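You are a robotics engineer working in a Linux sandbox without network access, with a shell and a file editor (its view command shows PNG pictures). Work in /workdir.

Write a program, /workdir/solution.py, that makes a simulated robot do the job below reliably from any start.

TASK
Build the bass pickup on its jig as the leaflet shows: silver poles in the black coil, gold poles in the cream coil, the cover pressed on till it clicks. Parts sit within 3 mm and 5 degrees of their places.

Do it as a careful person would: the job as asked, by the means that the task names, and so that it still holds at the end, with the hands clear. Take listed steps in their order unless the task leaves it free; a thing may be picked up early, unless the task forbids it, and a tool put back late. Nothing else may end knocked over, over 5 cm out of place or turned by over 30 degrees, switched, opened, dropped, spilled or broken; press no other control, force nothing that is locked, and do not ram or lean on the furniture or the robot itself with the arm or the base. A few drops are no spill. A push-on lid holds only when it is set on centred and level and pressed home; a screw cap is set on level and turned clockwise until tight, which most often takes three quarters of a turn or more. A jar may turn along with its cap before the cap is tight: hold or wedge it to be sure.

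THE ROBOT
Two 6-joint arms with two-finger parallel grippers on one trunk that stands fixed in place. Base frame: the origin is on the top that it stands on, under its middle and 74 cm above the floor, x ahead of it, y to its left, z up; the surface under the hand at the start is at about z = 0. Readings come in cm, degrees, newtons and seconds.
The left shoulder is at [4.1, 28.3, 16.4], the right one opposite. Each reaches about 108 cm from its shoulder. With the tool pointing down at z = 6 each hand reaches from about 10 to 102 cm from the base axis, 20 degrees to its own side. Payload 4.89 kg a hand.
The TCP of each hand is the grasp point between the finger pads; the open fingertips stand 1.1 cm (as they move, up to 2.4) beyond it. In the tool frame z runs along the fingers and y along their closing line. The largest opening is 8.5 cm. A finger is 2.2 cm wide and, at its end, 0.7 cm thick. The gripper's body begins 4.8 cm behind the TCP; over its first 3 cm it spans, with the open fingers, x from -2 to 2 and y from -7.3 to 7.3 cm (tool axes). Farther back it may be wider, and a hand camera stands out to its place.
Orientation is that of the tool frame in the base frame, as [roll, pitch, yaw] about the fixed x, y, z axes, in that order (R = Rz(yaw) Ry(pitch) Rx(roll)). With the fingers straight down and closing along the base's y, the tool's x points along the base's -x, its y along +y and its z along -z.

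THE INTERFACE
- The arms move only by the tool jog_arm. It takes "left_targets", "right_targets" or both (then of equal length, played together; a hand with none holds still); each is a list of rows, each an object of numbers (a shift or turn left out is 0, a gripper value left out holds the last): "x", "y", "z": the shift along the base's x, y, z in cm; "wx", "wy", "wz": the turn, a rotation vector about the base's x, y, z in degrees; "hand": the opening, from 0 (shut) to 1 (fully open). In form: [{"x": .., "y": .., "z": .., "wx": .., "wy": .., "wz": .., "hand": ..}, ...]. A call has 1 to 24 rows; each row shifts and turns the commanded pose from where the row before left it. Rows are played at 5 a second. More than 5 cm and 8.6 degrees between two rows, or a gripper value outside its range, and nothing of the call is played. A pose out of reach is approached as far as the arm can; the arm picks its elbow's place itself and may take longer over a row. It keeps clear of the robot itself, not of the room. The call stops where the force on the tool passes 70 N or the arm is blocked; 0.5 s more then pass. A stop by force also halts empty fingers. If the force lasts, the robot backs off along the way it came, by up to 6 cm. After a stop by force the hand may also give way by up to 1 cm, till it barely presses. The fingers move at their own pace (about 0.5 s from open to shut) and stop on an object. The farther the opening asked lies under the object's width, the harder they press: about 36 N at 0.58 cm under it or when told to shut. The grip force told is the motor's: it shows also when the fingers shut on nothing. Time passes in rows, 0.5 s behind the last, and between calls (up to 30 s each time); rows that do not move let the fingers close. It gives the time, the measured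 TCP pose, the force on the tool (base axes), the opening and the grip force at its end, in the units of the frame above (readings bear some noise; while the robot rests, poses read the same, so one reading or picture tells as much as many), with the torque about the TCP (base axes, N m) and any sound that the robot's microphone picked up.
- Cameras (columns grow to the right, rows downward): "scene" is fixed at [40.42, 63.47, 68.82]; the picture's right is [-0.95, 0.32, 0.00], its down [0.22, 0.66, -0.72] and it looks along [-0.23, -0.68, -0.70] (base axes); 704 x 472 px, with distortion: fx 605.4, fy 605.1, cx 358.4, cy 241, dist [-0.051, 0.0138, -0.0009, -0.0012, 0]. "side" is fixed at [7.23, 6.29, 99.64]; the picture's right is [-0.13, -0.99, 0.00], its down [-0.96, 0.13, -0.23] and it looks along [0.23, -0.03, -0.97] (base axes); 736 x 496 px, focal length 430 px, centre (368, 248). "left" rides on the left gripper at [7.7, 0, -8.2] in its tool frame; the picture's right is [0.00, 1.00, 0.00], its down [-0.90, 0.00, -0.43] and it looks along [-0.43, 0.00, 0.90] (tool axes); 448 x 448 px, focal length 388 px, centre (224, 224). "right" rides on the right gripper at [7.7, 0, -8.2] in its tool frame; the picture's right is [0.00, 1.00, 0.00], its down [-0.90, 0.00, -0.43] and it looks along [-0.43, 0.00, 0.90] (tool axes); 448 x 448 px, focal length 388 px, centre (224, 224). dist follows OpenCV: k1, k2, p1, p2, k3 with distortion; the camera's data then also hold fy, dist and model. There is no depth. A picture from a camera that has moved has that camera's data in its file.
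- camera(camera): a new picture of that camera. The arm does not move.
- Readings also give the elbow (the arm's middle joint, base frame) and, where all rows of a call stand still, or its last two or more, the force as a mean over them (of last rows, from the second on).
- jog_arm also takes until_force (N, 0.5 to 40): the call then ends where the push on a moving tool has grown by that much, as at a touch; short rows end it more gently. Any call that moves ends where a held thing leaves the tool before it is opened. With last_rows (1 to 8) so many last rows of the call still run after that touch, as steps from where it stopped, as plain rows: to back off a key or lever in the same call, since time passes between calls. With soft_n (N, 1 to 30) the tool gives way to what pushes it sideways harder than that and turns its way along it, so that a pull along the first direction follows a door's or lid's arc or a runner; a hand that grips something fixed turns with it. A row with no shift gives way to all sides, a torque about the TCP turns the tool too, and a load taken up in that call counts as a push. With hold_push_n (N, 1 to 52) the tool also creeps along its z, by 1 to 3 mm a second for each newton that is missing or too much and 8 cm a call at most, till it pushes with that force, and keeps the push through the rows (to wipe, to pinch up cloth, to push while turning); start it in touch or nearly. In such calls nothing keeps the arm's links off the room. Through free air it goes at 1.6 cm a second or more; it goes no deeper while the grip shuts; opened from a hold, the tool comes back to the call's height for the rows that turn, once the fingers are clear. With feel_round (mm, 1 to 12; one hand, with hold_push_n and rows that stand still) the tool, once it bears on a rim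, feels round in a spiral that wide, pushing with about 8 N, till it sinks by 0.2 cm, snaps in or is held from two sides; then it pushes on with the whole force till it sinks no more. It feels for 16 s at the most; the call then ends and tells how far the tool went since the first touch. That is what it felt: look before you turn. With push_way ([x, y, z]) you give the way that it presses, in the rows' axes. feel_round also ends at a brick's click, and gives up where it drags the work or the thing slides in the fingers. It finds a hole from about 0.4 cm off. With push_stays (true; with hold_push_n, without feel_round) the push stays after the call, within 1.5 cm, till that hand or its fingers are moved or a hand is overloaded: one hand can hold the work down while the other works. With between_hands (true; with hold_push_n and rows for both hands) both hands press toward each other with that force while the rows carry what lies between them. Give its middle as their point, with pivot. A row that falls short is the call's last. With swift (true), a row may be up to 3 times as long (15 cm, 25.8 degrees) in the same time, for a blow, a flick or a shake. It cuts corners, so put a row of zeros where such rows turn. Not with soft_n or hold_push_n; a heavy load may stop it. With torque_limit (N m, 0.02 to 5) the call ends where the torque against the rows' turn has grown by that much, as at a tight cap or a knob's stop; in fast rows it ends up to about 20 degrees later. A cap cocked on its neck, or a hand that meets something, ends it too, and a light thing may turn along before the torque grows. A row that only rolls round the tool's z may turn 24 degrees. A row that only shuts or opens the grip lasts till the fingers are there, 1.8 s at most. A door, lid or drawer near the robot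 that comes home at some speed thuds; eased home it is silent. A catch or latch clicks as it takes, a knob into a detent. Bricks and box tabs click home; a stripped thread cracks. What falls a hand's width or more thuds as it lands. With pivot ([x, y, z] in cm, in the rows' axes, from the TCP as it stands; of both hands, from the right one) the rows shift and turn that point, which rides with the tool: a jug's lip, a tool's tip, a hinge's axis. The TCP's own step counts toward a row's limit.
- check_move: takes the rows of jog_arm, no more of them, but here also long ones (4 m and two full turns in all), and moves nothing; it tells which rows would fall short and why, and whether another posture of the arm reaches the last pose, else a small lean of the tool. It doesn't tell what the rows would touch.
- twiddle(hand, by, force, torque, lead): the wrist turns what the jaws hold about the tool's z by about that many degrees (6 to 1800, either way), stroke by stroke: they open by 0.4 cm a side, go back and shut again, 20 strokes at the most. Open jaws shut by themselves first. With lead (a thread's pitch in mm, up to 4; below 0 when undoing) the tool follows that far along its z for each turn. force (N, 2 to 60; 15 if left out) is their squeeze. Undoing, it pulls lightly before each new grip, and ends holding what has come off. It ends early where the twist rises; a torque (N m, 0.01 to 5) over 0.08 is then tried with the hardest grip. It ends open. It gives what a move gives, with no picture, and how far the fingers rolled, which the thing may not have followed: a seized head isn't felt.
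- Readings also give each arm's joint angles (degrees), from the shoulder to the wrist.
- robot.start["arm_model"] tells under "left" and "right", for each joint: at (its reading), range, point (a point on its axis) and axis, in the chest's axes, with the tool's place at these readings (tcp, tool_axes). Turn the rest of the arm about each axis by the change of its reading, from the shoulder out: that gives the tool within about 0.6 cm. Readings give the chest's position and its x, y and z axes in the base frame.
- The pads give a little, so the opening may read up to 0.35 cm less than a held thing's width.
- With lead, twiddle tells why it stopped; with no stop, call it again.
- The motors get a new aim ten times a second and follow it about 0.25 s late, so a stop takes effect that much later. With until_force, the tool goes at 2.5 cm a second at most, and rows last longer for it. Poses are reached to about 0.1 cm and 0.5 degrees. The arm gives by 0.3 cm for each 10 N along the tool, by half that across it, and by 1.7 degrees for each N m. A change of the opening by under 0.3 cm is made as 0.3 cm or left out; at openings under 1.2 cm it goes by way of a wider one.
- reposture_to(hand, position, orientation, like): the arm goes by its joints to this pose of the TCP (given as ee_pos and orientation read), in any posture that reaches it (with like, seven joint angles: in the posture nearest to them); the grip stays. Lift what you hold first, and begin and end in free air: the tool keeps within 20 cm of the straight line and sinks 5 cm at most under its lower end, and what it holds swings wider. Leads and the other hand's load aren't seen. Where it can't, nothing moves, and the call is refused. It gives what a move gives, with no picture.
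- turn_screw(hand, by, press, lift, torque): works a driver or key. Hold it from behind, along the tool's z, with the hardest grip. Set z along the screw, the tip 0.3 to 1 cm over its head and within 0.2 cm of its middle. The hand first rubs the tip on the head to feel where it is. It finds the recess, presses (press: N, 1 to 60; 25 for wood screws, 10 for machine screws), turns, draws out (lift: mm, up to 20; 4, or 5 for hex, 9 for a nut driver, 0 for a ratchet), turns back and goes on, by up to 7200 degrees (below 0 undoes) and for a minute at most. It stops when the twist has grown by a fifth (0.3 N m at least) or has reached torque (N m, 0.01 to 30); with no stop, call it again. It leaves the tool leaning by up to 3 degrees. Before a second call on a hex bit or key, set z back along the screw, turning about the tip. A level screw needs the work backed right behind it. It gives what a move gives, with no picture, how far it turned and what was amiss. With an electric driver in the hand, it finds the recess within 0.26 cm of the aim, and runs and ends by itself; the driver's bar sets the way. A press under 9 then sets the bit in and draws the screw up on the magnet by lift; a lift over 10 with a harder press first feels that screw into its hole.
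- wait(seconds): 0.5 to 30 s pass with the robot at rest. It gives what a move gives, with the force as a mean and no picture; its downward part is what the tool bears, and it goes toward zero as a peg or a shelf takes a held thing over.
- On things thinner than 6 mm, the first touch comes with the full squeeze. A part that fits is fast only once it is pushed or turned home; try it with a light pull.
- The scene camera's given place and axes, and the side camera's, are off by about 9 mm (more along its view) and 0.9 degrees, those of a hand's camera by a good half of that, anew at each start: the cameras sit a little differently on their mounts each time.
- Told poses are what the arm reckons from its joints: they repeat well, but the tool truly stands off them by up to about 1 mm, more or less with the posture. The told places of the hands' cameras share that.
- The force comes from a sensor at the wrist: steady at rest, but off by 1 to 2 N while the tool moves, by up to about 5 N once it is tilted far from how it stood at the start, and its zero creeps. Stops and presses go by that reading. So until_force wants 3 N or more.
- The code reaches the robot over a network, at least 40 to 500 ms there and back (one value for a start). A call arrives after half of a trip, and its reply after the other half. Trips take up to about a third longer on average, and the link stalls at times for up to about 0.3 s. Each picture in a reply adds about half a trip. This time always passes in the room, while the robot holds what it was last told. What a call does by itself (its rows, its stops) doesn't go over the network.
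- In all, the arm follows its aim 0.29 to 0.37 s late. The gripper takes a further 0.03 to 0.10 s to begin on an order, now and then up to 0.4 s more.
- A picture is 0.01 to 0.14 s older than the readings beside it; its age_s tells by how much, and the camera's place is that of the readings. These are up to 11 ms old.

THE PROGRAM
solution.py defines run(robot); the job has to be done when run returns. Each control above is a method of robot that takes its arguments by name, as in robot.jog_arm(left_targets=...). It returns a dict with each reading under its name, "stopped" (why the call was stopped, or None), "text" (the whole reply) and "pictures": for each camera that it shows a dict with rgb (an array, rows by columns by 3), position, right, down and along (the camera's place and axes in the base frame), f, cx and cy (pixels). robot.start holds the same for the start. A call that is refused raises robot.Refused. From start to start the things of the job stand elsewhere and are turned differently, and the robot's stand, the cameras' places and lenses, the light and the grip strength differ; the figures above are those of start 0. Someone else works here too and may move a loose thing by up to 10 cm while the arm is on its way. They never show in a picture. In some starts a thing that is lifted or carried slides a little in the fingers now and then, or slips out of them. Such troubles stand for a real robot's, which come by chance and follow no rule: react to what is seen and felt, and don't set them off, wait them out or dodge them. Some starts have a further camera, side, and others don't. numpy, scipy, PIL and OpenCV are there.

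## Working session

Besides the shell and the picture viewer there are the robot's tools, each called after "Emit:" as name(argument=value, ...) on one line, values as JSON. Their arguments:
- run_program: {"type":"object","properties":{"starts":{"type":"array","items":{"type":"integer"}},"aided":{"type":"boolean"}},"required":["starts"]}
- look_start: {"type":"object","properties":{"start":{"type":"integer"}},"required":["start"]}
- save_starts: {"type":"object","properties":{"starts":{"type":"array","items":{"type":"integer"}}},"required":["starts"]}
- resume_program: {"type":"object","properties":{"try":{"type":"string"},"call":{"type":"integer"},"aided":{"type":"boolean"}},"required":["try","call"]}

Start 0 reads:
t: 0.0
left_ee_pos: [51.54, 22.15, 33.28]
left_orientation: [-180.0, 0.0, 179.9]
left_force: [0.0, 0.0, 0.0]
left_ft_torque: [0.0, 0.0, 0.0]
left_finger_gap: 8.52
left_grip_force: 0.2
left_joint angles: [7.9, -1.9, 0.0, 93.9, 92.1, 90.0, 7.8]
left_elbow: [4.5, 41.52, 58.89]
right_ee_pos: [54.49, -13.45, 34.39]
right_orientation: [-180.0, 0.0, 180.0]
right_force: [0.0, 0.0, 0.0]
right_ft_torque: [0.0, 0.0, 0.0]
right_finger_gap: 8.52
right_grip_force: 0.0
right_joint angles: [16.7, 7.4, 0.0, 82.6, 89.9, 90.0, 16.7]
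right_elbow: [11.01, -39.8, 58.6]
chest position: [0.0, -0.0, 16.42]
chest axes: [[1.0, 0.0, 0.0], [0.0, 1.0, 0.0], [0.0, 0.0, 1.0]]
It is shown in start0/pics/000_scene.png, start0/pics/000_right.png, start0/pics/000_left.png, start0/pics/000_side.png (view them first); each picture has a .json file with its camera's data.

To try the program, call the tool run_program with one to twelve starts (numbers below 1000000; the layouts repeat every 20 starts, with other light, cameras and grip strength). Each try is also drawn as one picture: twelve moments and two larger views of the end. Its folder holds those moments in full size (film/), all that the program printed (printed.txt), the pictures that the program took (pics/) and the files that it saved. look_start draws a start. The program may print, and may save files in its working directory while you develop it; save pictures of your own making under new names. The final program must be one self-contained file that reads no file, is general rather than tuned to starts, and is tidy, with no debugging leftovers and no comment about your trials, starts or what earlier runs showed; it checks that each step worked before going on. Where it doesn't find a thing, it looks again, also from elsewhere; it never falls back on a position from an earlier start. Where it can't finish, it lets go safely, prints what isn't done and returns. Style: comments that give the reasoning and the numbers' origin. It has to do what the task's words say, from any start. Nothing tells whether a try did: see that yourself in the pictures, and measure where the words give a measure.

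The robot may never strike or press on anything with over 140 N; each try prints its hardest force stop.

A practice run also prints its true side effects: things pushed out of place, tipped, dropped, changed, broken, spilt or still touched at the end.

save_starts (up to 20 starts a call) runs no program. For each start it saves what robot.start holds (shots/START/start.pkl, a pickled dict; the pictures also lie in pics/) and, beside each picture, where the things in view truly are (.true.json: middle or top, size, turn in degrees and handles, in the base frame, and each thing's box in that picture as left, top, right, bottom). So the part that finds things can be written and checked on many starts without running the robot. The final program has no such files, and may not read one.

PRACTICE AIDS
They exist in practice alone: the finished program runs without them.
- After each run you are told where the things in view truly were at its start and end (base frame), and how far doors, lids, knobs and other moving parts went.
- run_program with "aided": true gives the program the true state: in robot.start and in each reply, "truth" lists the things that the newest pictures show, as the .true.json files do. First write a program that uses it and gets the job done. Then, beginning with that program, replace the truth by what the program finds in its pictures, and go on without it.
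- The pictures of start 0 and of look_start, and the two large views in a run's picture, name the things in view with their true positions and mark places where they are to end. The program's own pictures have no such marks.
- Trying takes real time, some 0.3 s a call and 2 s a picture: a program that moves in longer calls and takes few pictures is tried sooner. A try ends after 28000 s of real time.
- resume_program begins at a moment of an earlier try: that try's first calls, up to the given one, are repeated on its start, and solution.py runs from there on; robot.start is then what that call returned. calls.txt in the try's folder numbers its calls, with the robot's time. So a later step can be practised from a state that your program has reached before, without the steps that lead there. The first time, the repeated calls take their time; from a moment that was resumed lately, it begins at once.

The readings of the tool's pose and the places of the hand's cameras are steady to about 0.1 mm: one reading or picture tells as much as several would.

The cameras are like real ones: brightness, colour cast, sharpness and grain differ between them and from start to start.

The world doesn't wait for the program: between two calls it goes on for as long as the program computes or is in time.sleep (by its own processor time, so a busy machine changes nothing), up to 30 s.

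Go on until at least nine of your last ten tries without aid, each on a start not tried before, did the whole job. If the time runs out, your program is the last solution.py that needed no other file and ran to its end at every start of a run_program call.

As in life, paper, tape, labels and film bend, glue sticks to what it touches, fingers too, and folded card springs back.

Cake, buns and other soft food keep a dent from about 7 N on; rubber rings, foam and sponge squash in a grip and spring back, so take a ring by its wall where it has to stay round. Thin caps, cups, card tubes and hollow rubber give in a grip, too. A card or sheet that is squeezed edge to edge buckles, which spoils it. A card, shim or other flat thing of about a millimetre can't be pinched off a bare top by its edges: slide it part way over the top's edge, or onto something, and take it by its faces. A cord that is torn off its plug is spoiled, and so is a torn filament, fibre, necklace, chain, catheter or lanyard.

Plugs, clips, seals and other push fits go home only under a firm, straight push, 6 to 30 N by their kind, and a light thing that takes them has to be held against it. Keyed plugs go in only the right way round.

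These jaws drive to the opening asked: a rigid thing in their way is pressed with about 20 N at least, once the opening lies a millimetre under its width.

```bash
cd /workdir; ls -laR . | head -50; cat start0/pics/*.json; nproc; python3 -V
```

```text
.:
total 16
drwxr-xr-x  4 agent agent 4096 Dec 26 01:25 .
drwxr-xr-x 22 root  root  4096 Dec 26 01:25 ..
drwxr-xr-x  2 agent agent 4096 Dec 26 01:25 pics
drwxr-xr-x  3 agent agent 4096 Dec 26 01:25 start0

./pics:
total 8
drwxr-xr-x 2 agent agent 4096 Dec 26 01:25 .
drwxr-xr-x 4 agent agent 4096 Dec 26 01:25 ..

./start0:
total 12
drwxr-xr-x 3 agent agent 4096 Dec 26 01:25 .
drwxr-xr-x 4 agent agent 4096 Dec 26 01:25 ..
drwxr-xr-x 2 agent agent 4096 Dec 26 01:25 pics

./start0/pics:
total 1556
drwxr-xr-x 2 agent agent   4096 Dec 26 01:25 .
drwxr-xr-x 3 agent agent   4096 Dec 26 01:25 ..
-rw-r--r-- 1 agent agent    191 Jan  1  1970 000_left.json
-rw-r--r-- 1 agent agent 302309 Jan  1  1970 000_left.png
-rw-r--r-- 1 agent agent    194 Jan  1  1970 000_right.json
-rw-r--r-- 1 agent agent 276563 Jan  1  1970 000_right.png
-rw-r--r-- 1 agent agent    273 Jan  1  1970 000_scene.json
-rw-r--r-- 1 agent agent 490721 Jan  1  1970 000_scene.png
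-rw-r--r-- 1 agent agent    193 Jan  1  1970 000_side.json
-rw-r--r-- 1 agent agent 493042 Jan  1  1970 000_side.png
{"position": [43.85, 22.16, 41.34], "right": [0.0011, 1.0, -0.0024], "down": [0.9017, -0.0, 0.4323], "along": [0.4323, -0.0027, -0.9017], "f": 387.8, "cx": 224.0, "cy": 224.0, "age_s": 0.127}{"position": [46.86, -13.52, 42.47], "right": [0.0002, 1.0, -0.0016], "down": [0.9021, 0.0005, 0.4315], "along": [0.4315, -0.0014, -0.9021], "f": 387.8, "cx": 224.0, "cy": 224.0, "age_s": 0.124}{"position": [40.42, 63.47, 68.82], "right": [-0.9474, 0.3199, 0.0], "down": [0.2227, 0.6594, -0.7181], "along": [-0.2297, -0.6803, -0.696], "f": 605.4, "cx": 358.4, "cy": 241.0, "fy": 605.1, "dist": [-0.051, 0.0138, -0.0009, -0.0012, 0], "model": "radial", "age_s": 0.114}{"position": [7.23, 6.29, 99.64], "right": [-0.1342, -0.991, 0.0], "down": [-0.9633, 0.1305, -0.2347], "along": [0.2326, -0.0315, -0.9721], "f": 429.5, "cx": 368.0, "cy": 248.0, "age_s": 0.121}2
Python 3.13.15
```

View /workdir/start0/pics/000_scene.png

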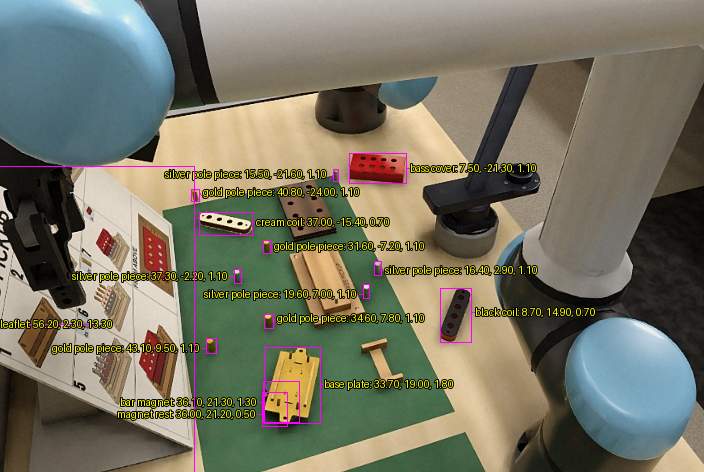

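View /workdir/start0/pics/000_right.png

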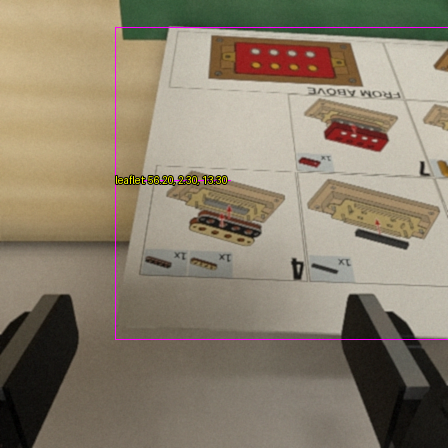

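View /workdir/start0/pics/000_left.png

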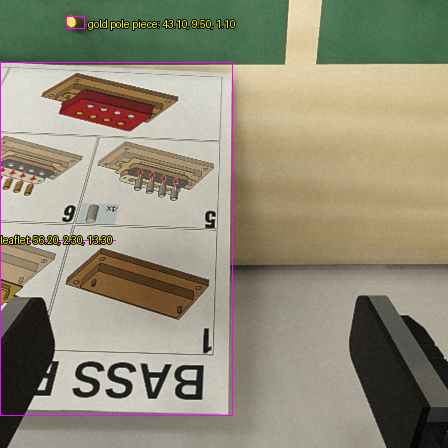

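View /workdir/start0/pics/000_side.png

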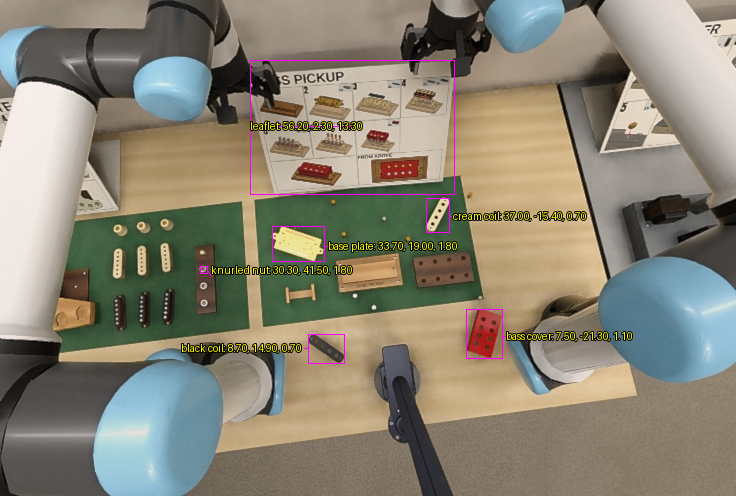

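Emit:
save_starts(starts=[0,1,2,3,4,5,6,7,8,9,10,11,12,13,14,15,16,17,18,19])

```text
shots/0: start.pkl, pics/000_scene.true.json, pics/000_right.true.json, pics/000_left.true.json, pics/000_side.true.json
shots/1: start.pkl, pics/000_scene.true.json, pics/000_right.true.json, pics/000_left.true.json, pics/000_side.true.json
shots/2: start.pkl, pics/000_scene.true.json, pics/000_right.true.json, pics/000_left.true.json, pics/000_side.true.json
shots/3: start.pkl, pics/000_scene.true.json, pics/000_right.true.json, pics/000_left.true.json, pics/000_side.true.json
shots/4: start.pkl, pics/000_scene.true.json, pics/000_right.true.json, pics/000_left.true.json, pics/000_side.true.json
shots/5: start.pkl, pics/000_scene.true.json, pics/000_right.true.json, pics/000_left.true.json, pics/000_side.true.json
shots/6: start.pkl, pics/000_scene.true.json, pics/000_right.true.json, pics/000_left.true.json, pics/000_side.true.json
shots/7: start.pkl, pics/000_scene.true.json, pics/000_right.true.json, pics/000_left.true.json, pics/000_side.true.json
shots/8: start.pkl, pics/000_scene.true.json, pics/000_right.true.json, pics/000_left.true.json, pics/000_side.true.json
shots/9: start.pkl, pics/000_scene.true.json, pics/000_right.true.json, pics/000_left.true.json, pics/000_side.true.json
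shots/10: start.pkl, pics/000_scene.true.json, pics/000_right.true.json, pics/000_left.true.json, pics/000_side.true.json
shots/11: start.pkl, pics/000_scene.true.json, pics/000_right.true.json, pics/000_left.true.json, pics/000_side.true.json
shots/12: start.pkl, pics/000_scene.true.json, pics/000_right.true.json, pics/000_left.true.json, pics/000_side.true.json
shots/13: start.pkl, pics/000_scene.true.json, pics/000_right.true.json, pics/000_left.true.json, pics/000_side.true.json
shots/14: start.pkl, pics/000_scene.true.json, pics/000_right.true.json, pics/000_left.true.json, pics/000_side.true.json
shots/15: start.pkl, pics/000_scene.true.json, pics/000_right.true.json, pics/000_left.true.json, pics/000_side.true.json
shots/16: start.pkl, pics/000_scene.true.json, pics/000_right.true.json, pics/000_left.true.json, pics/000_side.true.json
shots/17: start.pkl, pics/000_scene.true.json, pics/000_right.true.json, pics/000_left.true.json, pics/000_side.true.json
shots/18: start.pkl, pics/000_scene.true.json, pics/000_right.true.json, pics/000_left.true.json, pics/000_side.true.json
shots/19: start.pkl, pics/000_scene.true.json, pics/000_right.true.json, pics/000_left.true.json, pics/000_side.true.json
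```

```bash
cd /workdir; ls shots/0 shots/0/pics; for f in shots/0/pics/*.true.json; do echo $f; cat $f; echo; done; python3 -c "
import pickle
d=pickle.load(open('shots/0/start.pkl','rb'))
for k,v in d.items():
    if k=='pictures':
        for c,p in v.items(): print(c,{a:(b if a!='rgb' else b.shape) for a,b in p.items()})
    else: print(k,repr(v))
"
```

```text
shots/0:
pics
start.pkl

shots/0/pics:
000_left.json
000_left.png
000_left.true.json
000_right.json
000_right.png
000_right.true.json
000_scene.json
000_scene.png
000_scene.true.json
000_side.json
000_side.png
000_side.true.json
shots/0/pics/000_left.true.json
{"time_s": 0.0, "things": [{"name": "base plate", "centre": [33.7, 19.0, 1.8], "size": [12.6, 5.5, 1.5], "yaw": 66.0, "tilt": 12, "foot_top_z": [-0.2, 3.9]}, {"name": "bar magnet", "centre": [36.1, 21.3, 1.3], "size": [6.4, 1.2, 0.6], "yaw": -70.0, "tilt": 0, "foot_top_z": [1.0, 1.6]}, {"name": "black coil", "centre": [8.7, 14.9, 0.7], "size": [9.2, 2.3, 1.3], "yaw": 49.0, "tilt": 0, "foot_top_z": [0.0, 1.3]}, {"name": "silver pole piece", "centre": [16.4, 2.9, 1.1], "size": [1.0, 1.0, 2.2], "yaw": -62.0, "tilt": 0, "foot_top_z": [0.0, 2.2]}, {"name": "silver pole piece", "centre": [19.6, 7.0, 1.1], "size": [1.0, 1.0, 2.2], "yaw": -111.0, "tilt": 0, "foot_top_z": [0.0, 2.2]}, {"name": "silver pole piece", "centre": [15.5, -21.6, 1.1], "size": [1.0, 1.0, 2.2], "yaw": -122.0, "tilt": 0, "foot_top_z": [0.0, 2.2]}, {"name": "silver pole piece", "centre": [37.3, -2.2, 1.1], "size": [1.0, 1.0, 2.2], "yaw": 87.0, "tilt": 0, "foot_top_z": [0.0, 2.2]}, {"name": "cream coil", "centre": [37.0, -15.4, 0.7], "size": [9.2, 2.3, 1.3], "yaw": -36.0, "tilt": 0, "foot_top_z": [0.0, 1.3]}, {"name": "gold pole piece", "centre": [40.8, -24.0, 1.1], "size": [1.0, 1.0, 2.2],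 "yaw": -154.0, "tilt": 0, "foot_top_z": [0.0, 2.2]}, {"name": "gold pole piece", "centre": [34.6, 7.8, 1.1], "size": [1.0, 1.0, 2.2], "yaw": -22.0, "tilt": 0, "foot_top_z": [0.0, 2.2]}, {"name": "gold pole piece", "centre": [43.1, 9.5, 1.1], "size": [1.0, 1.0, 2.2], "yaw": 159.0, "tilt": 0, "foot_top_z": [0.0, 2.2], "box": [66, 16, 84, 28]}, {"name": "gold pole piece", "centre": [31.6, -7.2, 1.1], "size": [1.0, 1.0, 2.2], "yaw": -95.0, "tilt": 0, "foot_top_z": [0.0, 2.2]}, {"name": "bass cover", "centre": [7.5, -21.3, 1.1], "size": [9.9, 5.4, 2.2], "yaw": 154.0, "tilt": 0, "foot_top_z": [0.0, 2.2]}, {"name": "leaflet", "centre": [56.2, 2.3, 13.3], "size": [42.0, 19.3, 26.5], "yaw": -93.0, "tilt": 0, "foot_top_z": [0.0, 26.5], "box": [0, 62, 232, 415]}, {"name": "magnet rest", "centre": [36.0, 21.2, 0.5], "size": [5.0, 2.6, 1.0], "yaw": -70.0, "tilt": 0, "foot_top_z": [0.0, 1.0]}, {"name": "knurled nut", "centre": [30.3, 41.5, 1.8], "size": [1.4, 1.4, 0.6], "yaw": -90.0, "tilt": 0, "foot_top_z": [1.5, 2.1]}]}
shots/0/pics/000_right.true.json
{"time_s": 0.0, "things": [{"name": "base plate", "centre": [33.7, 19.0, 1.8], "size": [12.6, 5.5, 1.5], "yaw": 66.0, "tilt": 12, "foot_top_z": [-0.2, 3.9]}, {"name": "bar magnet", "centre": [36.1, 21.3, 1.3], "size": [6.4, 1.2, 0.6], "yaw": -70.0, "tilt": 0, "foot_top_z": [1.0, 1.6]}, {"name": "black coil", "centre": [8.7, 14.9, 0.7], "size": [9.2, 2.3, 1.3], "yaw": 49.0, "tilt": 0, "foot_top_z": [0.0, 1.3]}, {"name": "silver pole piece", "centre": [16.4, 2.9, 1.1], "size": [1.0, 1.0, 2.2], "yaw": -62.0, "tilt": 0, "foot_top_z": [0.0, 2.2]}, {"name": "silver pole piece", "centre": [19.6, 7.0, 1.1], "size": [1.0, 1.0, 2.2], "yaw": -111.0, "tilt": 0, "foot_top_z": [0.0, 2.2]}, {"name": "silver pole piece", "centre": [15.5, -21.6, 1.1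], "size": [1.0, 1.0, 2.2], "yaw": -122.0, "tilt": 0, "foot_top_z": [0.0, 2.2]}, {"name": "silver pole piece", "centre": [37.3, -2.2, 1.1], "size": [1.0, 1.0, 2.2], "yaw": 87.0, "tilt": 0, "foot_top_z": [0.0, 2.2]}, {"name": "cream coil", "centre": [37.0, -15.4, 0.7], "size": [9.2, 2.3, 1.3], "yaw": -36.0, "tilt": 0, "foot_top_z": [0.0, 1.3]}, {"name": "gold pole piece", "centre": [40.8, -24.0, 1.1], "size": [1.0, 1.0, 2.2], "yaw": -154.0, "tilt": 0, "foot_top_z": [0.0, 2.2]}, {"name": "gold pole piece", "centre": [34.6, 7.8, 1.1], "size": [1.0, 1.0, 2.2], "yaw": -22.0, "tilt": 0, "foot_top_z": [0.0, 2.2]}, {"name": "gold pole piece", "centre": [43.1, 9.5, 1.1], "size": [1.0, 1.0, 2.2], "yaw": 159.0, "tilt": 0, "foot_top_z": [0.0, 2.2]}, {"name": "gold pole piece", "centre": [31.6, -7.2, 1.1], "size": [1.0, 1.0, 2.2], "yaw": -95.0, "tilt": 0, "foot_top_z": [0.0, 2.2]}, {"name": "bass cover", "centre": [7.5, -21.3, 1.1], "size": [9.9, 5.4, 2.2], "yaw": 154.0, "tilt": 0, "foot_top_z": [0.0, 2.2]}, {"name": "leaflet", "centre": [56.2, 2.3, 13.3], "size": [42.0, 19.3, 26.5], "yaw": -93.0, "tilt": 0, "foot_top_z": [0.0, 26.5], "box": [115, 27, 448, 339]}, {"name": "magnet rest", "centre": [36.0, 21.2, 0.5], "size": [5.0, 2.6, 1.0], "yaw": -70.0, "tilt": 0, "foot_top_z": [0.0, 1.0]}, {"name": "knurled nut", "centre": [30.3, 41.5, 1.8], "size": [1.4, 1.4, 0.6], "yaw": -90.0, "tilt": 0, "foot_top_z": [1.5, 2.1]}]}
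shots/0/pics/000_scene.true.json
{"time_s": 0.0, "things": [{"name": "base plate", "centre": [33.7, 19.0, 1.8], "size": [12.6, 5.5, 1.5], "yaw": 66.0, "tilt": 12, "foot_top_z": [-0.2, 3.9], "box": [264, 347, 320, 423]}, {"name": "bar magnet", "centre": [36.1, 21.3, 1.3], "size": [6.4, 1.2, 0.6], "yaw": -70.0, "tilt": 0, "foot_top_z": [1.0, 1.6], "box": [263, 381, 299, 422]}, {"name": "black coil", "centre": [8.7, 14.9, 0.7], "size": [9.2, 2.3, 1.3], "yaw": 49.0, "tilt": 0, "foot_top_z": [0.0, 1.3], "box": [440, 288, 471, 342]}, {"name": "silver pole piece", "centre": [16.4, 2.9, 1.1], "size": [1.0, 1.0, 2.2], "yaw": -62.0, "tilt": 0, "foot_top_z": [0.0, 2.2], "box": [374, 261, 381, 275]}, {"name": "silver pole piece", "centre": [19.6, 7.0, 1.1], "size": [1.0, 1.0, 2.2], "yaw": -111.0, "tilt": 0, "foot_top_z": [0.0, 2.2], "box": [363, 284, 369, 298]}, {"name": "silver pole piece", "centre": [15.5, -21.6, 1.1], "size": [1.0, 1.0, 2.2], "yaw": -122.0, "tilt": 0, "foot_top_z": [0.0, 2.2], "box": [333, 169, 338, 181]}, {"name": "silver pole piece", "centre": [37.3, -2.2, 1.1], "size": [1.0, 1.0, 2.2], "yaw": 87.0, "tilt": 0, "foot_top_z": [0.0, 2.2], "box": [234, 269, 241, 283]}, {"name": "cream coil", "centre": [37.0, -15.4, 0.7], "size": [9.2, 2.3, 1.3], "yaw": -36.0, "tilt": 0, "foot_top_z": [0.0, 1.3], "box": [199, 212, 252, 235]}, {"name": "gold pole piece", "centre": [40.8, -24.0, 1.1], "size": [1.0, 1.0, 2.2], "yaw": -154.0, "tilt": 0, "foot_top_z": [0.0, 2.2], "box": [191, 189, 199, 201]}, {"name": "gold pole piece", "centre": [34.6, 7.8, 1.1], "size": [1.0, 1.0, 2.2], "yaw": -22.0, "tilt": 0, "foot_top_z": [0.0, 2.2], "box": [264, 314, 273, 328]}, {"name": "gold pole piece", "centre": [43.1, 9.5, 1.1], "size": [1.0, 1.0, 2.2], "yaw": 159.0, "tilt": 0, "foot_top_z": [0.0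, 2.2], "box": [206, 338, 216, 353]}, {"name": "gold pole piece", "centre": [31.6, -7.2, 1.1], "size": [1.0, 1.0, 2.2], "yaw": -95.0, "tilt": 0, "foot_top_z": [0.0, 2.2], "box": [263, 240, 270, 253]}, {"name": "bass cover", "centre": [7.5, -21.3, 1.1], "size": [9.9, 5.4, 2.2], "yaw": 154.0, "tilt": 0, "foot_top_z": [0.0, 2.2], "box": [349, 153, 406, 183]}, {"name": "leaflet", "centre": [56.2, 2.3, 13.3], "size": [42.0, 19.3, 26.5], "yaw": -93.0, "tilt": 0, "foot_top_z": [0.0, 26.5], "box": [-3, 166, 194, 485]}, {"name": "magnet rest", "centre": [36.0, 21.2, 0.5], "size": [5.0, 2.6, 1.0], "yaw": -70.0, "tilt": 0, "foot_top_z": [0.0, 1.0], "box": [262, 392, 287, 426]}, {"name": "knurled nut", "centre": [30.3, 41.5, 1.8], "size": [1.4, 1.4, 0.6], "yaw": -90.0, "tilt": 0, "foot_top_z": [1.5, 2.1]}]}
shots/0/pics/000_side.true.json
{"time_s": 0.0, "things": [{"name": "base plate", "centre": [33.7, 19.0, 1.8], "size": [12.6, 5.5, 1.5], "yaw": 66.0, "tilt": 12, "foot_top_z": [-0.2, 3.9], "box": [272, 226, 324, 261]}, {"name": "bar magnet", "centre": [36.1, 21.3, 1.3], "size": [6.4, 1.2, 0.6], "yaw": -70.0, "tilt": 0, "foot_top_z": [1.0, 1.6]}, {"name": "black coil", "centre": [8.7, 14.9, 0.7], "size": [9.2, 2.3, 1.3], "yaw": 49.0, "tilt": 0, "foot_top_z": [0.0, 1.3], "box": [308, 334, 344, 363]}, {"name": "silver pole piece", "centre": [16.4, 2.9, 1.1], "size": [1.0, 1.0, 2.2], "yaw": -62.0, "tilt": 0, "foot_top_z": [0.0, 2.2]}, {"name": "silver pole piece", "centre": [19.6, 7.0, 1.1], "size": [1.0, 1.0, 2.2], "yaw": -111.0, "tilt": 0, "foot_top_z": [0.0, 2.2]}, {"name": "silver pole piece", "centre": [15.5, -21.6, 1.1], "size": [1.0, 1.0, 2.2], "yaw": -122.0, "tilt": 0, "foot_top_z": [0.0, 2.2]}, {"name": "silver pole piece", "centre": [37.3, -2.2, 1.1], "size": [1.0, 1.0, 2.2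], "yaw": 87.0, "tilt": 0, "foot_top_z": [0.0, 2.2]}, {"name": "cream coil", "centre": [37.0, -15.4, 0.7], "size": [9.2, 2.3, 1.3], "yaw": -36.0, "tilt": 0, "foot_top_z": [0.0, 1.3], "box": [426, 198, 449, 232]}, {"name": "gold pole piece", "centre": [40.8, -24.0, 1.1], "size": [1.0, 1.0, 2.2], "yaw": -154.0, "tilt": 0, "foot_top_z": [0.0, 2.2]}, {"name": "gold pole piece", "centre": [34.6, 7.8, 1.1], "size": [1.0, 1.0, 2.2], "yaw": -22.0, "tilt": 0, "foot_top_z": [0.0, 2.2]}, {"name": "gold pole piece", "centre": [43.1, 9.5, 1.1], "size": [1.0, 1.0, 2.2], "yaw": 159.0, "tilt": 0, "foot_top_z": [0.0, 2.2]}, {"name": "gold pole piece", "centre": [31.6, -7.2, 1.1], "size": [1.0, 1.0, 2.2], "yaw": -95.0, "tilt": 0, "foot_top_z": [0.0, 2.2]}, {"name": "bass cover", "centre": [7.5, -21.3, 1.1], "size": [9.9, 5.4, 2.2], "yaw": 154.0, "tilt": 0, "foot_top_z": [0.0, 2.2], "box": [466, 309, 502, 358]}, {"name": "leaflet", "centre": [56.2, 2.3, 13.3], "size": [42.0, 19.3, 26.5], "yaw": -93.0, "tilt": 0, "foot_top_z": [0.0, 26.5], "box": [250, 60, 454, 194]}, {"name": "magnet rest", "centre": [36.0, 21.2, 0.5], "size": [5.0, 2.6, 1.0], "yaw": -70.0, "tilt": 0, "foot_top_z": [0.0, 1.0]}, {"name": "knurled nut", "centre": [30.3, 41.5, 1.8], "size": [1.4, 1.4, 0.6], "yaw": -90.0, "tilt": 0, "foot_top_z": [1.5, 2.1], "box": [200, 266, 207, 273]}]}
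stopped None
text 't: 0.0\nleft_ee_pos: [51.54, 22.15, 33.28]\nleft_orientation: [-180.0, 0.0, 179.9]\nleft_force: [0.0, 0.0, 0.0]\nleft_ft_torque: [0.0, 0.0, 0.0]\nleft_finger_gap: 8.52\nleft_grip_force: 0.2\nleft_joint angles: [7.9, -1.9, 0.0, 93.9, 92.1, 90.0, 7.8]\nleft_elbow: [4.5, 41.52, 58.89]\nright_ee_pos: [54.49, -13.45, 34.39]\nright_orientation: [-180.0, 0.0, 180.0]\nright_force: [0.0, 0.0, 0.0]\nright_ft_torque: [0.0, 0.0, 0.0]\nright_finger_gap: 8.52\nright_grip_force: 0.0\nright_joint angles: [16.7, 7.4, 0.0, 82.6, 89.9, 90.0, 16.7]\nright_elbow: [11.01, -39.8, 58.6]\nchest position: [0.0, -0.0, 16.42]\nchest axes: [[1.0, 0.0, 0.0], [0.0, 1.0, 0.0], [0.0, 0.0, 1.0]]'
t 0.0
left_ee_pos [51.54, 22.15, 33.28]
left_orientation [-180.0, 0.0, 179.9]
left_force [0.0, 0.0, 0.0]
left_ft_torque [0.0, 0.0, 0.0]
left_finger_gap 8.52
left_grip_force 0.2
left_joint angles [7.9, -1.9, 0.0, 93.9, 92.1, 90.0, 7.8]
left_elbow [4.5, 41.52, 58.89]
right_ee_pos [54.49, -13.45, 34.39]
right_orientation [-180.0, 0.0, 180.0]
right_force [0.0, 0.0, 0.0]
right_ft_torque [0.0, 0.0, 0.0]
right_finger_gap 8.52
right_grip_force 0.0
right_joint angles [16.7, 7.4, 0.0, 82.6, 89.9, 90.0, 16.7]
right_elbow [11.01, -39.8, 58.6]
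chest position [0.0, -0.0, 16.42]
chest axes [[1.0, 0.0, 0.0], [0.0, 1.0, 0.0], [0.0, 0.0, 1.0]]
scene {'position': array([40.42, 63.47, 68.82]), 'right': array([-0.9474,  0.3199,  0.    ]), 'down': array([ 0.2227,  0.6594, -0.7181]), 'along': array([-0.2297, -0.6803, -0.696 ]), 'f': 605.4, 'cx': 358.4, 'cy': 241.0, 'fy': 605.1, 'dist': array([-0.051 ,  0.0138, -0.0009, -0.0012,  0.    ]), 'model': 'radial', 'age_s': 0.114, 'rgb': (472, 704, 3)}
right {'position': array([ 46.86, -13.52,  42.47]), 'right': array([ 2.0e-04,  1.0e+00, -1.6e-03]), 'down': array([9.021e-01, 5.000e-04, 4.315e-01]), 'along': array([ 0.4315, -0.0014, -0.9021]), 'f': 387.8, 'cx': 224.0, 'cy': 224.0, 'age_s': 0.124, 'rgb': (448, 448, 3)}
left {'position': array([43.85, 22.16, 41.34]), 'right': array([ 0.0011,  1.    , -0.0024]), 'down': array([ 0.9017, -0.    ,  0.4323]), 'along': array([ 0.4323, -0.0027, -0.9017]), 'f': 387.8, 'cx': 224.0, 'cy': 224.0, 'age_s': 0.127, 'rgb': (448, 448, 3)}
side {'position': array([ 7.23,  6.29, 99.64]), 'right': array([-0.1342, -0.991 ,  0.    ]), 'down': array([-0.9633,  0.1305, -0.2347]), 'along': array([ 0.2326, -0.0315, -0.9721]), 'f': 429.5, 'cx': 368.0, 'cy': 248.0, 'age_s': 0.121, 'rgb': (496, 736, 3)}
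arm_model {'left': {'at': [7.86, -1.86, 0.0, 93.92, 92.1, 89.96, 7.8], 'range': [[-170.0, 170.0], [-95.0, 112.0], [0.0, 0.0], [2.0, 164.0], [-66.0, 273.0], [-170.0, 170.0], [-175.0, 175.0]], 'point': [[6.0, 42.0, 0.0], [4.11, 28.33, 0.0], [4.11, 28.33, 0.0], [4.54, 41.5, 42.48], [43.34, 36.14, 41.07], [41.61, 23.56, 41.07], [51.52, 22.18, 31.08]], 'axis': [[0.0, 0.0, -1.0], [0.1367, 0.9906, 0.0], [0.0, 0.0, 0.0], [0.1367, 0.9906, 0.0], [-0.1367, -0.9906, 0.0], [0.9906, -0.1367, 0.0008], [-0.0006, 0.0008, 1.0]], 'slides': [False, False, False, False, False, False, False], 'tcp': [51.53, 22.17, 16.88], 'tool_axes': [[-1.0, 0.001, -0.0006], [0.001, 1.0, -0.0008], [0.0006, -0.0008, -1.0]]}, 'right': {'at': [16.71, 7.35, 0.0, 82.57, 89.92, 90.0, 16.7], 'range': [[-170.0, 170.0], [-95.0, 112.0], [0.0, 0.0], [2.0, 164.0], [-66.0, 273.0], [-170.0, 170.0], [-175.0, 175.0]], 'point': [[6.0, -42.0, 0.0], [2.03, -28.78, 0.0], [2.03, -28.78, 0.0], [11.01, -39.77, 42.15], [48.55, -28.49, 42.21], [44.9, -16.33, 42.21], [54.48, -13.46, 32.2]], 'axis': [[0.0, 0.0, 1.0], [-0.2875, 0.9578, 0.0], [0.0, 0.0, 0.0], [-0.2875, 0.9578, 0.0], [0.2875, -0.9578, 0.0], [-0.9578, -0.2875, 0.0001], [-0.0002, 0.0, -1.0]], 'slides': [False, False, False, False, False, False, False], 'tcp': [54.48, -13.45, 18.0], 'tool_axes': [[-1.0, -0.0001, 0.0002], [-0.0001, 1.0, 0.0], [-0.0002, 0.0, -1.0]]}}
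```

```bash
cd /workdir; mkdir -p dev view; cat > dev/summ.py <<'E'
import pickle, json, glob
for s in range(20):
    d=pickle.load(open(f'shots/{s}/start.pkl','rb'))
    t=json.load(open(f'shots/{s}/pics/000_scene.true.json'))
    print('---',s,list(d['pictures']),d['left_ee_pos'],d['right_ee_pos'],d['chest position'], 'scene',d['pictures']['scene']['position'], 'side', d['pictures'].get('side',{}).get('position'))
    print('  ',' | '.join(f"{x['name'][:10]} {x['centre']} {x['yaw']:.0f}"+(f" T{x['tilt']}" if x['tilt'] else '') for x in t['things']))
E
python3 dev/summ.py
python3 -c "
import cv2,numpy as np
for name in ['scene','side']:
  for k in range(0,20,6):
    ims=[cv2.resize(cv2.imread(f'shots/{s}/pics/000_{name}.png'),(704,472)) if s<20 else np.zeros((472,704,3),np.uint8) for s in range(k,k+6)]
    cv2.imwrite(f'view/{name}_{k}.png',np.vstack([np.hstack(ims[i:i+2]) for i in (0,2,4)]))
"
```

```text
--- 0 ['scene', 'right', 'left', 'side'] [51.54, 22.15, 33.28] [54.49, -13.45, 34.39] [0.0, -0.0, 16.42] scene [40.42 63.47 68.82] side [ 7.23  6.29 99.64]
   base plate [33.7, 19.0, 1.8] 66 T12 | bar magnet [36.1, 21.3, 1.3] -70 | black coil [8.7, 14.9, 0.7] 49 | silver pol [16.4, 2.9, 1.1] -62 | silver pol [19.6, 7.0, 1.1] -111 | silver pol [15.5, -21.6, 1.1] -122 | silver pol [37.3, -2.2, 1.1] 87 | cream coil [37.0, -15.4, 0.7] -36 | gold pole  [40.8, -24.0, 1.1] -154 | gold pole  [34.6, 7.8, 1.1] -22 | gold pole  [43.1, 9.5, 1.1] 159 | gold pole  [31.6, -7.2, 1.1] -95 | bass cover [7.5, -21.3, 1.1] 154 | leaflet [56.2, 2.3, 13.3] -93 | magnet res [36.0, 21.2, 0.5] -70 | knurled nu [30.3, 41.5, 1.8] -90
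--- 1 ['scene', 'right', 'left', 'side'] [53.15, 17.88, 32.3] [59.83, -27.85, 25.97] [-0.02, -0.0, 16.41] scene [-0.66 73.45 62.91] side [ 29.24  -5.58 106.83]
   base plate [20.4, 25.6, 0.8] -88 | bar magnet [19.6, 15.2, 1.3] -126 | black coil [44.7, 22.0, 0.7] -110 | silver pol [19.7, 9.1, 1.1] -145 | silver pol [29.9, 10.6, 1.1] 167 | silver pol [21.7, -5.9, 1.1] 32 | silver pol [37.1, -1.0, 1.1] -46 | cream coil [43.9, -9.7, 0.7] -146 | gold pole  [36.1, -8.4, 1.1] 45 | gold pole  [20.7, -25.2, 1.1] -122 | gold pole  [42.1, -3.1, 1.1] -5 | gold pole  [39.3, 9.3, 1.1] -104 | bass cover [13.2, -7.2, 1.1] -33 | leaflet [61.1, 0.5, 13.3] -90 | switch tip [39.3, 36.5, 1.6] -90 | knurled nu [35.3, 36.5, 1.8] -90
--- 2 ['scene', 'right', 'left', 'side'] [49.72, 25.97, 33.4] [50.53, -24.29, 25.32] [-0.01, -0.01, 16.4] scene [ 15.68 -68.5   71.21] side [-10.88 -30.83 132.97]
   base plate [9.9, 14.6, 0.8] 35 | bar magnet [27.1, 21.0, 1.3] -93 | black coil [31.5, -1.6, 0.7] 88 | silver pol [36.1, -9.5, 1.1] 130 | silver pol [35.2, -12.5, 1.1] -156 | silver pol [32.5, -17.3, 1.1] 120 | silver pol [32.3, -21.4, 1.1] 67 | cream coil [12.1, 6.6, 0.7] 110 | gold pole  [31.5, 8.9, 1.1] -49 | gold pole  [44.5, 10.6, 1.1] -79 | gold pole  [30.6, -12.9, 1.1] -9 | gold pole  [15.1, -3.1, 1.1] -9 | bass cover [38.1, 9.5, 1.1] 84 | leaflet [58.1, 5.5, 13.3] -90 | pole rack [23.3, -14.5, 0.7] -90 | knurled nu [30.3, 41.5, 1.8] -90
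--- 3 ['scene', 'right', 'left', 'side'] [55.23, 9.99, 27.08] [52.25, -30.02, 28.24] [-0.01, 0.0, 16.39] scene [35.92 76.12 31.93] side [11.89 16.57 98.73]
   base plate [38.1, 15.3, 2.0] -12 T12 | bar magnet [35.9, 11.8, 1.3] -89 | black coil [40.2, -1.1, 0.7] -106 | silver pol [14.4, 6.1, 1.1] -41 | silver pol [44.3, -29.2, 1.1] 67 | silver pol [20.1, -9.7, 1.1] -137 | silver pol [37.1, -23.6, 1.1] 137 | cream coil [38.3, -12.8, 0.7] 84 | gold pole  [43.9, -9.7, 1.1] -34 | gold pole  [15.5, -5.9, 1.1] 89 | gold pole  [23.8, -9.8, 1.1] 45 | gold pole  [7.2, -9.8, 1.1] 131 | bass cover [13.4, -19.8, 1.1] 103 | leaflet [61.1, -4.8, 13.3] -91 | magnet res [35.9, 11.8, 0.5] -89 | pole rack [28.3, -19.5, 0.7] -90
--- 4 ['scene', 'right', 'left', 'side'] [53.1, 18.15, 32.32] [47.57, -29.72, 34.5] [0.02, 0.01, 16.39] scene [ 13.24 -72.68  74.59] side [29.14 87.01 97.17]
   base plate [21.6, 12.4, 2.2] -95 T2 | bar magnet [24.3, 18.7, 1.3] -55 | black coil [36.7, 13.9, 0.7] -96 | silver pol [14.0, -3.1, 1.1] -94 | silver pol [34.7, -31.6, 1.1] 91 | silver pol [38.4, -21.8, 1.1] 95 | silver pol [11.4, -12.2, 1.1] 146 | cream coil [17.3, 6.5, 0.7] -145 | gold pole  [35.8, -25.5, 1.1] 65 | gold pole  [16.8, 0.8, 1.1] -158 | gold pole  [16.0, -33.3, 1.1] 61 | gold pole  [15.2, -10.8, 1.1] 16 | bass cover [40.9, -12.9, 1.1] -98 | leaflet [60.7, -1.7, 13.3] -87 | switch tip [39.3, 36.5, 1.6] -90 | knurled nu [35.3, 36.5, 1.8] -90
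--- 5 ['scene', 'right', 'left', 'side'] [59.67, 10.55, 27.46] [57.24, -29.71, 27.24] [0.0, 0.0, 16.43] scene [ 30.23  11.01 100.72] side [ 7.2  73.86 47.72]
   base plate [35.2, 20.0, 0.8] -92 | bar magnet [28.6, 19.7, 1.3] -119 | black coil [8.3, 20.3, 0.7] 2 | silver pol [29.7, -23.5, 1.1] 126 | silver pol [30.2, -3.0, 1.1] -150 | silver pol [12.0, 1.1, 1.1] -118 | silver pol [41.5, 1.8, 1.1] 140 | cream coil [36.2, 3.0, 0.7] -68 | gold pole  [36.4, 11.5, 1.1] 99 | gold pole  [38.9, -5.3, 1.1] -12 | gold pole  [32.8, -5.9, 1.1] 156 | gold pole  [8.0, -5.1, 1.1] 147 | bass cover [38.3, -23.2, 1.1] 127 | leaflet [56.2, -2.9, 13.3] -91 | magnet res [28.6, 19.7, 0.5] -119
--- 6 ['scene', 'right', 'left', 'side'] [59.03, 27.64, 30.36] [54.47, -13.68, 31.16] [0.0, 0.0, 16.4] scene [31.68 80.59 61.65] side [-10.28  16.36 102.45]
   base plate [37.2, 20.9, 2.0] -56 T4 | bar magnet [41.9, 21.4, 1.3] -69 | black coil [20.5, 18.9, 0.7] 21 | silver pol [15.7, 7.5, 1.1] 111 | silver pol [23.8, -25.0, 1.1] 34 | silver pol [12.2, -1.2, 1.1] -65 | silver pol [42.1, -0.9, 1.1] -178 | cream coil [34.2, 7.5, 0.7] -57 | gold pole  [15.3, -12.9, 1.1] 5 | gold pole  [9.5, -7.3, 1.1] -67 | gold pole  [30.5, -23.1, 1.1] 98 | gold pole  [31.6, -19.2, 1.1] 82 | bass cover [38.5, -10.5, 1.1] -100 | leaflet [57.8, 10.6, 13.3] -91 | magnet res [41.9, 21.4, 0.5] -69 | plate rest [34.4, 18.6, 0.7] -69
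--- 7 ['scene', 'right', 'left', 'side'] [58.79, 32.42, 35.3] [53.67, -16.48, 26.06] [-0.0, -0.0, 16.41] scene [ 42.22 -81.91  53.51] side [ -9.02   6.51 107.1 ]
   base plate [10.2, 7.2, 0.8] -91 | bar magnet [24.6, 26.7, 1.3] -74 | black coil [35.7, 23.3, 0.7] 87 | silver pol [18.2, -26.2, 1.1] 30 | silver pol [8.8, -8.2, 1.1] 12 | silver pol [3.6, -16.5, 1.1] -166 | silver pol [24.6, 18.2, 1.1] -35 | cream coil [32.5, 7.0, 0.7] -114 | gold pole  [28.9, 17.2, 1.1] -158 | gold pole  [33.3, 14.5, 1.1] -33 | gold pole  [8.2, 15.9, 1.1] 150 | gold pole  [23.5, -23.1, 1.1] -13 | bass cover [31.3, -10.3, 1.1] 70 | leaflet [52.5, 11.0, 13.3] -89 | pole rack [18.3, -9.5, 0.7] -90
--- 8 ['scene', 'right', 'left', 'side'] [54.22, 14.42, 33.94] [67.71, -34.58, 28.79] [0.0, 0.01, 16.39] scene [  7.57  -4.75 111.  ] side [27.2  65.63 83.79]
   base plate [43.4, 24.1, 0.8] -96 | bar magnet [39.8, 15.6, 1.3] -126 | black coil [13.3, 0.8, 0.7] 127 | silver pol [38.8, 2.6, 1.1] 23 | silver pol [35.8, 6.9, 1.1] 176 | silver pol [14.8, -9.8, 1.1] -148 | cream coil [37.1, -6.8, 0.7] -67 | gold pole  [38.9, -14.1, 1.1] -157 | gold pole  [47.7, -5.1, 1.1] 60 | gold pole  [20.4, -4.3, 1.1] -111 | gold pole  [21.2, 5.9, 1.1] 71 | bass cover [25.8, -33.4, 1.1] 168 | leaflet [61.7, -4.7, 13.3] -89 | magnet res [39.8, 15.6, 0.5] -126 | plate rest [33.3, 20.2, 0.7] -126 | switch tip [39.3, 36.5, 1.6] -90
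--- 9 ['scene', 'right', 'left', 'side'] [54.96, 11.33, 27.55] [64.82, -46.68, 29.32] [0.0, 0.0, 16.39] scene [26.29 73.9  66.38] side [  5.53   7.21 110.12]
   base plate [35.6, 21.6, 1.5] -91 T17 | bar magnet [31.9, 13.9, 1.3] -94 | black coil [40.3, 8.9, 0.7] 70 | silver pol [37.5, -20.7, 1.1] -137 | silver pol [25.1, 4.9, 1.1] 0 | silver pol [31.9, -33.8, 1.1] 64 | silver pol [35.1, -28.4, 1.1] 159 | cream coil [44.0, -10.7, 0.7] 156 | gold pole  [16.0, -28.0, 1.1] 110 | gold pole  [19.6, -9.5, 1.1] -139 | gold pole  [44.8, -24.5, 1.1] 89 | gold pole  [21.8, 4.2, 1.1] -117 | bass cover [13.1, -5.1, 1.1] 69 | leaflet [62.8, -1.4, 13.3] -88 | magnet res [31.9, 13.9, 0.5] -94 | plate rest [26.8, 14.5, 0.7] -90
--- 10 ['scene', 'right', 'left', 'side'] [54.19, 14.47, 32.1] [66.33, -41.13, 28.14] [-0.01, -0.01, 16.39] scene [ 38.66 -61.05  97.17] side [ 2.48 86.12 52.73]
   base plate [16.0, 30.1, 1.9] 142 T11 | bar magnet [33.5, 25.3, 1.3] -109 | black coil [22.0, 5.2, 0.7] -56 | silver pol [19.2, -1.5, 1.1] -66 | silver pol [28.8, 21.6, 1.1] -54 | silver pol [39.7, 4.9, 1.1] 63 | silver pol [17.0, -10.9, 1.1] -136 | cream coil [43.7, 16.9, 0.7] -135 | gold pole  [13.4, 8.4, 1.1] 74 | gold pole  [23.7, -18.9, 1.1] -1 | gold pole  [13.2, 0.5, 1.1] -105 | gold pole  [42.3, 8.0, 1.1] -169 | bass cover [43.3, -24.7, 1.1] 95 | leaflet [61.0, 9.1, 13.3] -85 | magnet res [33.5, 25.3, 0.5] -109 | leaflet [62.7, -75.0, 13.3] -90
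--- 11 ['scene', 'right', 'left', 'side'] [54.62, 12.95, 30.95] [56.1, -36.11, 33.21] [0.01, 0.01, 16.39] scene [ 26.55 -12.93 109.44] side [14.41 83.62 45.2 ]
   base plate [28.9, 21.4, 0.8] -44 | bar magnet [32.1, 13.5, 1.3] -90 | black coil [43.1, 25.4, 0.7] -56 | silver pol [18.8, -17.1, 1.1] 87 | silver pol [38.6, -1.5, 1.1] -64 | silver pol [41.3, -5.3, 1.1] -12 | silver pol [42.9, -2.4, 1.1] 17 | cream coil [42.0, -13.1, 0.7] 171 | gold pole  [10.0, 8.4, 1.1] -168 | gold pole  [42.9, -19.5, 1.1] -2 | gold pole  [27.9, -31.0, 1.1] 84 | gold pole  [22.2, -21.4, 1.1] 82 | bass cover [15.7, -7.7, 1.1] 159 | leaflet [61.4, -9.3, 13.3] -95 | magnet res [32.1, 13.5, 0.5] -90 | switch tip [39.3, 36.5, 1.6] -90
--- 12 ['scene', 'right', 'left', 'side'] [50.36, 43.13, 25.31] [55.74, -6.51, 31.1] [0.02, 0.01, 16.4] scene [ 37.04 -53.85  69.35] side [  7.2   30.67 101.42]
   base plate [34.4, 29.1, 1.9] -122 T14 | bar magnet [31.7, 27.0, 1.3] -94 | black coil [22.6, 31.6, 0.7] 12 | silver pol [17.8, 23.7, 1.1] 12 | silver pol [6.8, 7.6, 1.1] -18 | silver pol [13.1, -2.7, 1.1] 173 | silver pol [17.0, 1.3, 1.1] 100 | cream coil [34.0, 0.7, 0.7] 70 | gold pole  [38.4, 18.4, 1.1] -55 | gold pole  [33.9, -10.4, 1.1] -145 | gold pole  [37.0, -13.8, 1.1] 87 | gold pole  [17.1, -1.6, 1.1] 46 | bass cover [0.5, -11.2, 1.1] 3 | control kn [42.8, 55.3, 1.0] -90 | switch tip [34.3, 46.5, 1.6] -90 | leaflet [54.7, 13.9, 13.3] -98
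--- 13 ['scene', 'right', 'left', 'side'] [61.83, 23.73, 29.62] [56.64, -33.31, 32.87] [0.0, -0.01, 16.37] scene [ 19.34 -52.85  90.34] side [  6.87 -84.47  38.71]
   base plate [42.4, 8.3, 2.1] -115 | bar magnet [33.3, 17.1, 1.3] -76 | black coil [38.5, 28.9, 0.7] 85 | silver pol [33.5, -8.1, 1.1] 167 | silver pol [42.0, -15.0, 1.1] -86 | silver pol [48.2, -16.1, 1.1] 89 | silver pol [39.9, -2.4, 1.1] 132 | cream coil [40.9, 5.2, 0.7] -99 | gold pole  [19.9, 1.3, 1.1] 138 | gold pole  [20.4, -9.8, 1.1] -27 | gold pole  [22.7, 15.6, 1.1] 57 | gold pole  [43.3, -5.7, 1.1] -48 | bass cover [36.3, -16.2, 1.1] -87 | leaflet [61.5, -5.8, 13.3] -93 | switch tip [39.3, 41.5, 1.6] -90 | magnet res [33.3, 17.1, 0.5] -76
--- 14 ['scene', 'right', 'left', 'side'] [52.56, 19.6, 31.92] [56.92, -33.37, 25.6] [0.0, -0.0, 16.4] scene [40.03 65.82 67.79] side [  7.67  21.53 100.38]
   base plate [33.8, 11.8, 2.2] -48 T16 | bar magnet [34.8, 14.5, 1.3] -90 | black coil [36.2, 21.7, 0.7] -9 | silver pol [16.9, -1.0, 1.1] -48 | silver pol [10.3, -8.3, 1.1] -149 | silver pol [16.4, -5.0, 1.1] -59 | silver pol [22.6, -8.2, 1.1] 72 | cream coil [38.4, 5.7, 0.7] 176 | gold pole  [40.3, 1.3, 1.1] -22 | gold pole  [23.5, -0.3, 1.1] -108 | gold pole  [21.3, 7.8, 1.1] -56 | gold pole  [38.8, -13.9, 1.1] -143 | bass cover [42.2, -6.8, 1.1] -28 | leaflet [61.0, -5.0, 13.3] -90 | magnet res [34.8, 14.5, 0.5] -90 | switch tip [39.3, 36.5, 1.6] -90
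--- 15 ['scene', 'right', 'left', 'side'] [60.33, 32.49, 35.35] [52.04, -20.99, 31.48] [0.0, -0.01, 16.4] scene [33.27 82.15 63.44] side [  1.77 -12.16 102.29]
   base plate [40.5, 8.5, 1.9] -50 T12 | bar magnet [34.5, 29.2, 1.3] -66 | black coil [44.5, 28.5, 0.7] 76 | silver pol [22.3, 5.6, 1.1] -177 | silver pol [9.6, -2.2, 1.1] 61 | silver pol [34.8, -22.6, 1.1] -170 | silver pol [20.6, -0.5, 1.1] -39 | cream coil [42.7, 8.6, 0.7] -100 | gold pole  [41.7, -1.0, 1.1] 117 | gold pole  [24.0, 13.3, 1.1] 14 | gold pole  [7.3, -7.0, 1.1] 116 | gold pole  [47.5, -9.0, 1.1] -60 | bass cover [40.4, -17.6, 1.1] 91 | leaflet [62.0, 8.4, 13.3] -92 | pole rack [28.3, -9.5, 0.7] -90 | control kn [47.8, 55.3, 1.0] -90
--- 16 ['scene', 'right', 'left', 'side'] [59.48, 40.02, 25.96] [46.77, -7.95, 34.43] [-0.02, 0.0, 16.39] scene [ 11.38 -44.05  92.66] side [-20.38 -10.92 135.78]
   base plate [37.3, 4.9, 1.8] 125 T22 | bar magnet [31.9, 29.4, 1.3] -98 | black coil [41.5, 26.3, 0.7] -96 | silver pol [36.8, 18.6, 1.1] -33 | silver pol [16.3, -10.3, 1.1] 19 | silver pol [20.7, 3.0, 1.1] -180 | silver pol [13.2, 1.2, 1.1] 49 | cream coil [42.2, -1.8, 0.7] -179 | gold pole  [42.3, -8.7, 1.1] 137 | gold pole  [32.2, 20.4, 1.1] -26 | gold pole  [15.7, 14.7, 1.1] -71 | gold pole  [21.0, -0.9, 1.1] 170 | bass cover [39.7, -17.1, 1.1] -70 | leaflet [59.5, 2.0, 13.3] -89 | control kn [47.8, 55.3, 1.0] -90 | switch tip [39.3, 46.5, 1.6] -90
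--- 17 ['scene', 'right', 'left', 'side'] [52.07, 28.81, 30.71] [60.34, -24.82, 33.45] [0.02, -0.01, 16.4] scene [32.45 75.85 76.29] side [ -3.54 -73.43  48.26]
   base plate [37.6, 30.8, 1.7] 40 T10 | bar magnet [34.0, 28.6, 1.3] -83 | black coil [26.8, 34.2, 0.7] -168 | silver pol [46.2, -5.7, 1.1] 48 | silver pol [9.2, -3.1, 1.1] -8 | silver pol [40.3, 12.7, 1.1] -20 | silver pol [39.5, 3.7, 1.1] 27 | cream coil [43.9, 26.6, 0.7] -81 | gold pole  [33.2, 19.0, 1.1] -143 | gold pole  [21.3, -20.4, 1.1] 117 | gold pole  [18.8, 6.9, 1.1] -97 | gold pole  [38.9, -19.7, 1.1] 152 | bass cover [39.6, -11.6, 1.1] -96 | magnet res [34.2, 28.7, 0.5] -83 | leaflet [61.5, 3.1, 13.3] -89 | switch tip [39.3, 46.5, 1.6] -90
--- 18 ['scene', 'right', 'left', 'side'] [52.99, 18.46, 28.12] [46.97, -30.67, 28.13] [-0.01, 0.0, 16.39] scene [-25.69  41.43  79.23] side [-13.34 -11.39 135.16]
   base plate [32.7, 24.0, 0.8] 12 | bar magnet [23.5, 15.9, 1.3] -98 | black coil [2.0, 16.8, 0.7] 53 | silver pol [7.9, -1.1, 1.1] 59 | silver pol [27.8, -0.1, 1.1] -7 | silver pol [29.7, -20.6, 1.1] 156 | silver pol [35.9, -22.7, 1.1] -140 | cream coil [36.0, 5.6, 0.7] 59 | gold pole  [-4.6, -12.2, 1.1] -104 | gold pole  [9.7, -10.5, 1.1] -155 | gold pole  [26.9, 8.0, 1.1] -88 | bass cover [29.0, -9.9, 1.1] 82 | leaflet [52.1, 1.7, 13.3] -87 | magnet res [23.5, 15.9, 0.5] -98 | switch tip [29.3, 41.5, 1.6] -90 | pole rack [18.3, -14.5, 0.7] -90
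--- 19 ['scene', 'right', 'left', 'side'] [51.33, 22.62, 35.35] [53.34, -17.53, 27.11] [0.01, -0.01, 16.39] scene [ 4.52 72.59 67.84] side [  9.51 -68.58  67.78]
   base plate [38.2, 27.1, 1.6] -113 T11 | bar magnet [33.8, 25.4, 1.3] -86 | black coil [21.8, 9.0, 0.7] -74 | silver pol [38.6, -4.0, 1.1] 93 | silver pol [38.0, 3.9, 1.1] 130 | silver pol [13.9, -11.8, 1.1] 174 | silver pol [16.6, 6.5, 1.1] 133 | cream coil [44.1, 19.3, 0.7] -150 | gold pole  [48.9, -8.5, 1.1] -102 | gold pole  [13.7, 0.4, 1.1] -125 | gold pole  [35.4, -16.5, 1.1] 136 | gold pole  [37.6, -9.2, 1.1] 170 | bass cover [37.4, -25.5, 1.1] 9 | leaflet [62.1, 13.6, 13.3] -92 | pole rack [28.3, -9.5, 0.7] -90 | magnet res [33.9, 25.4, 0.5] -86
```

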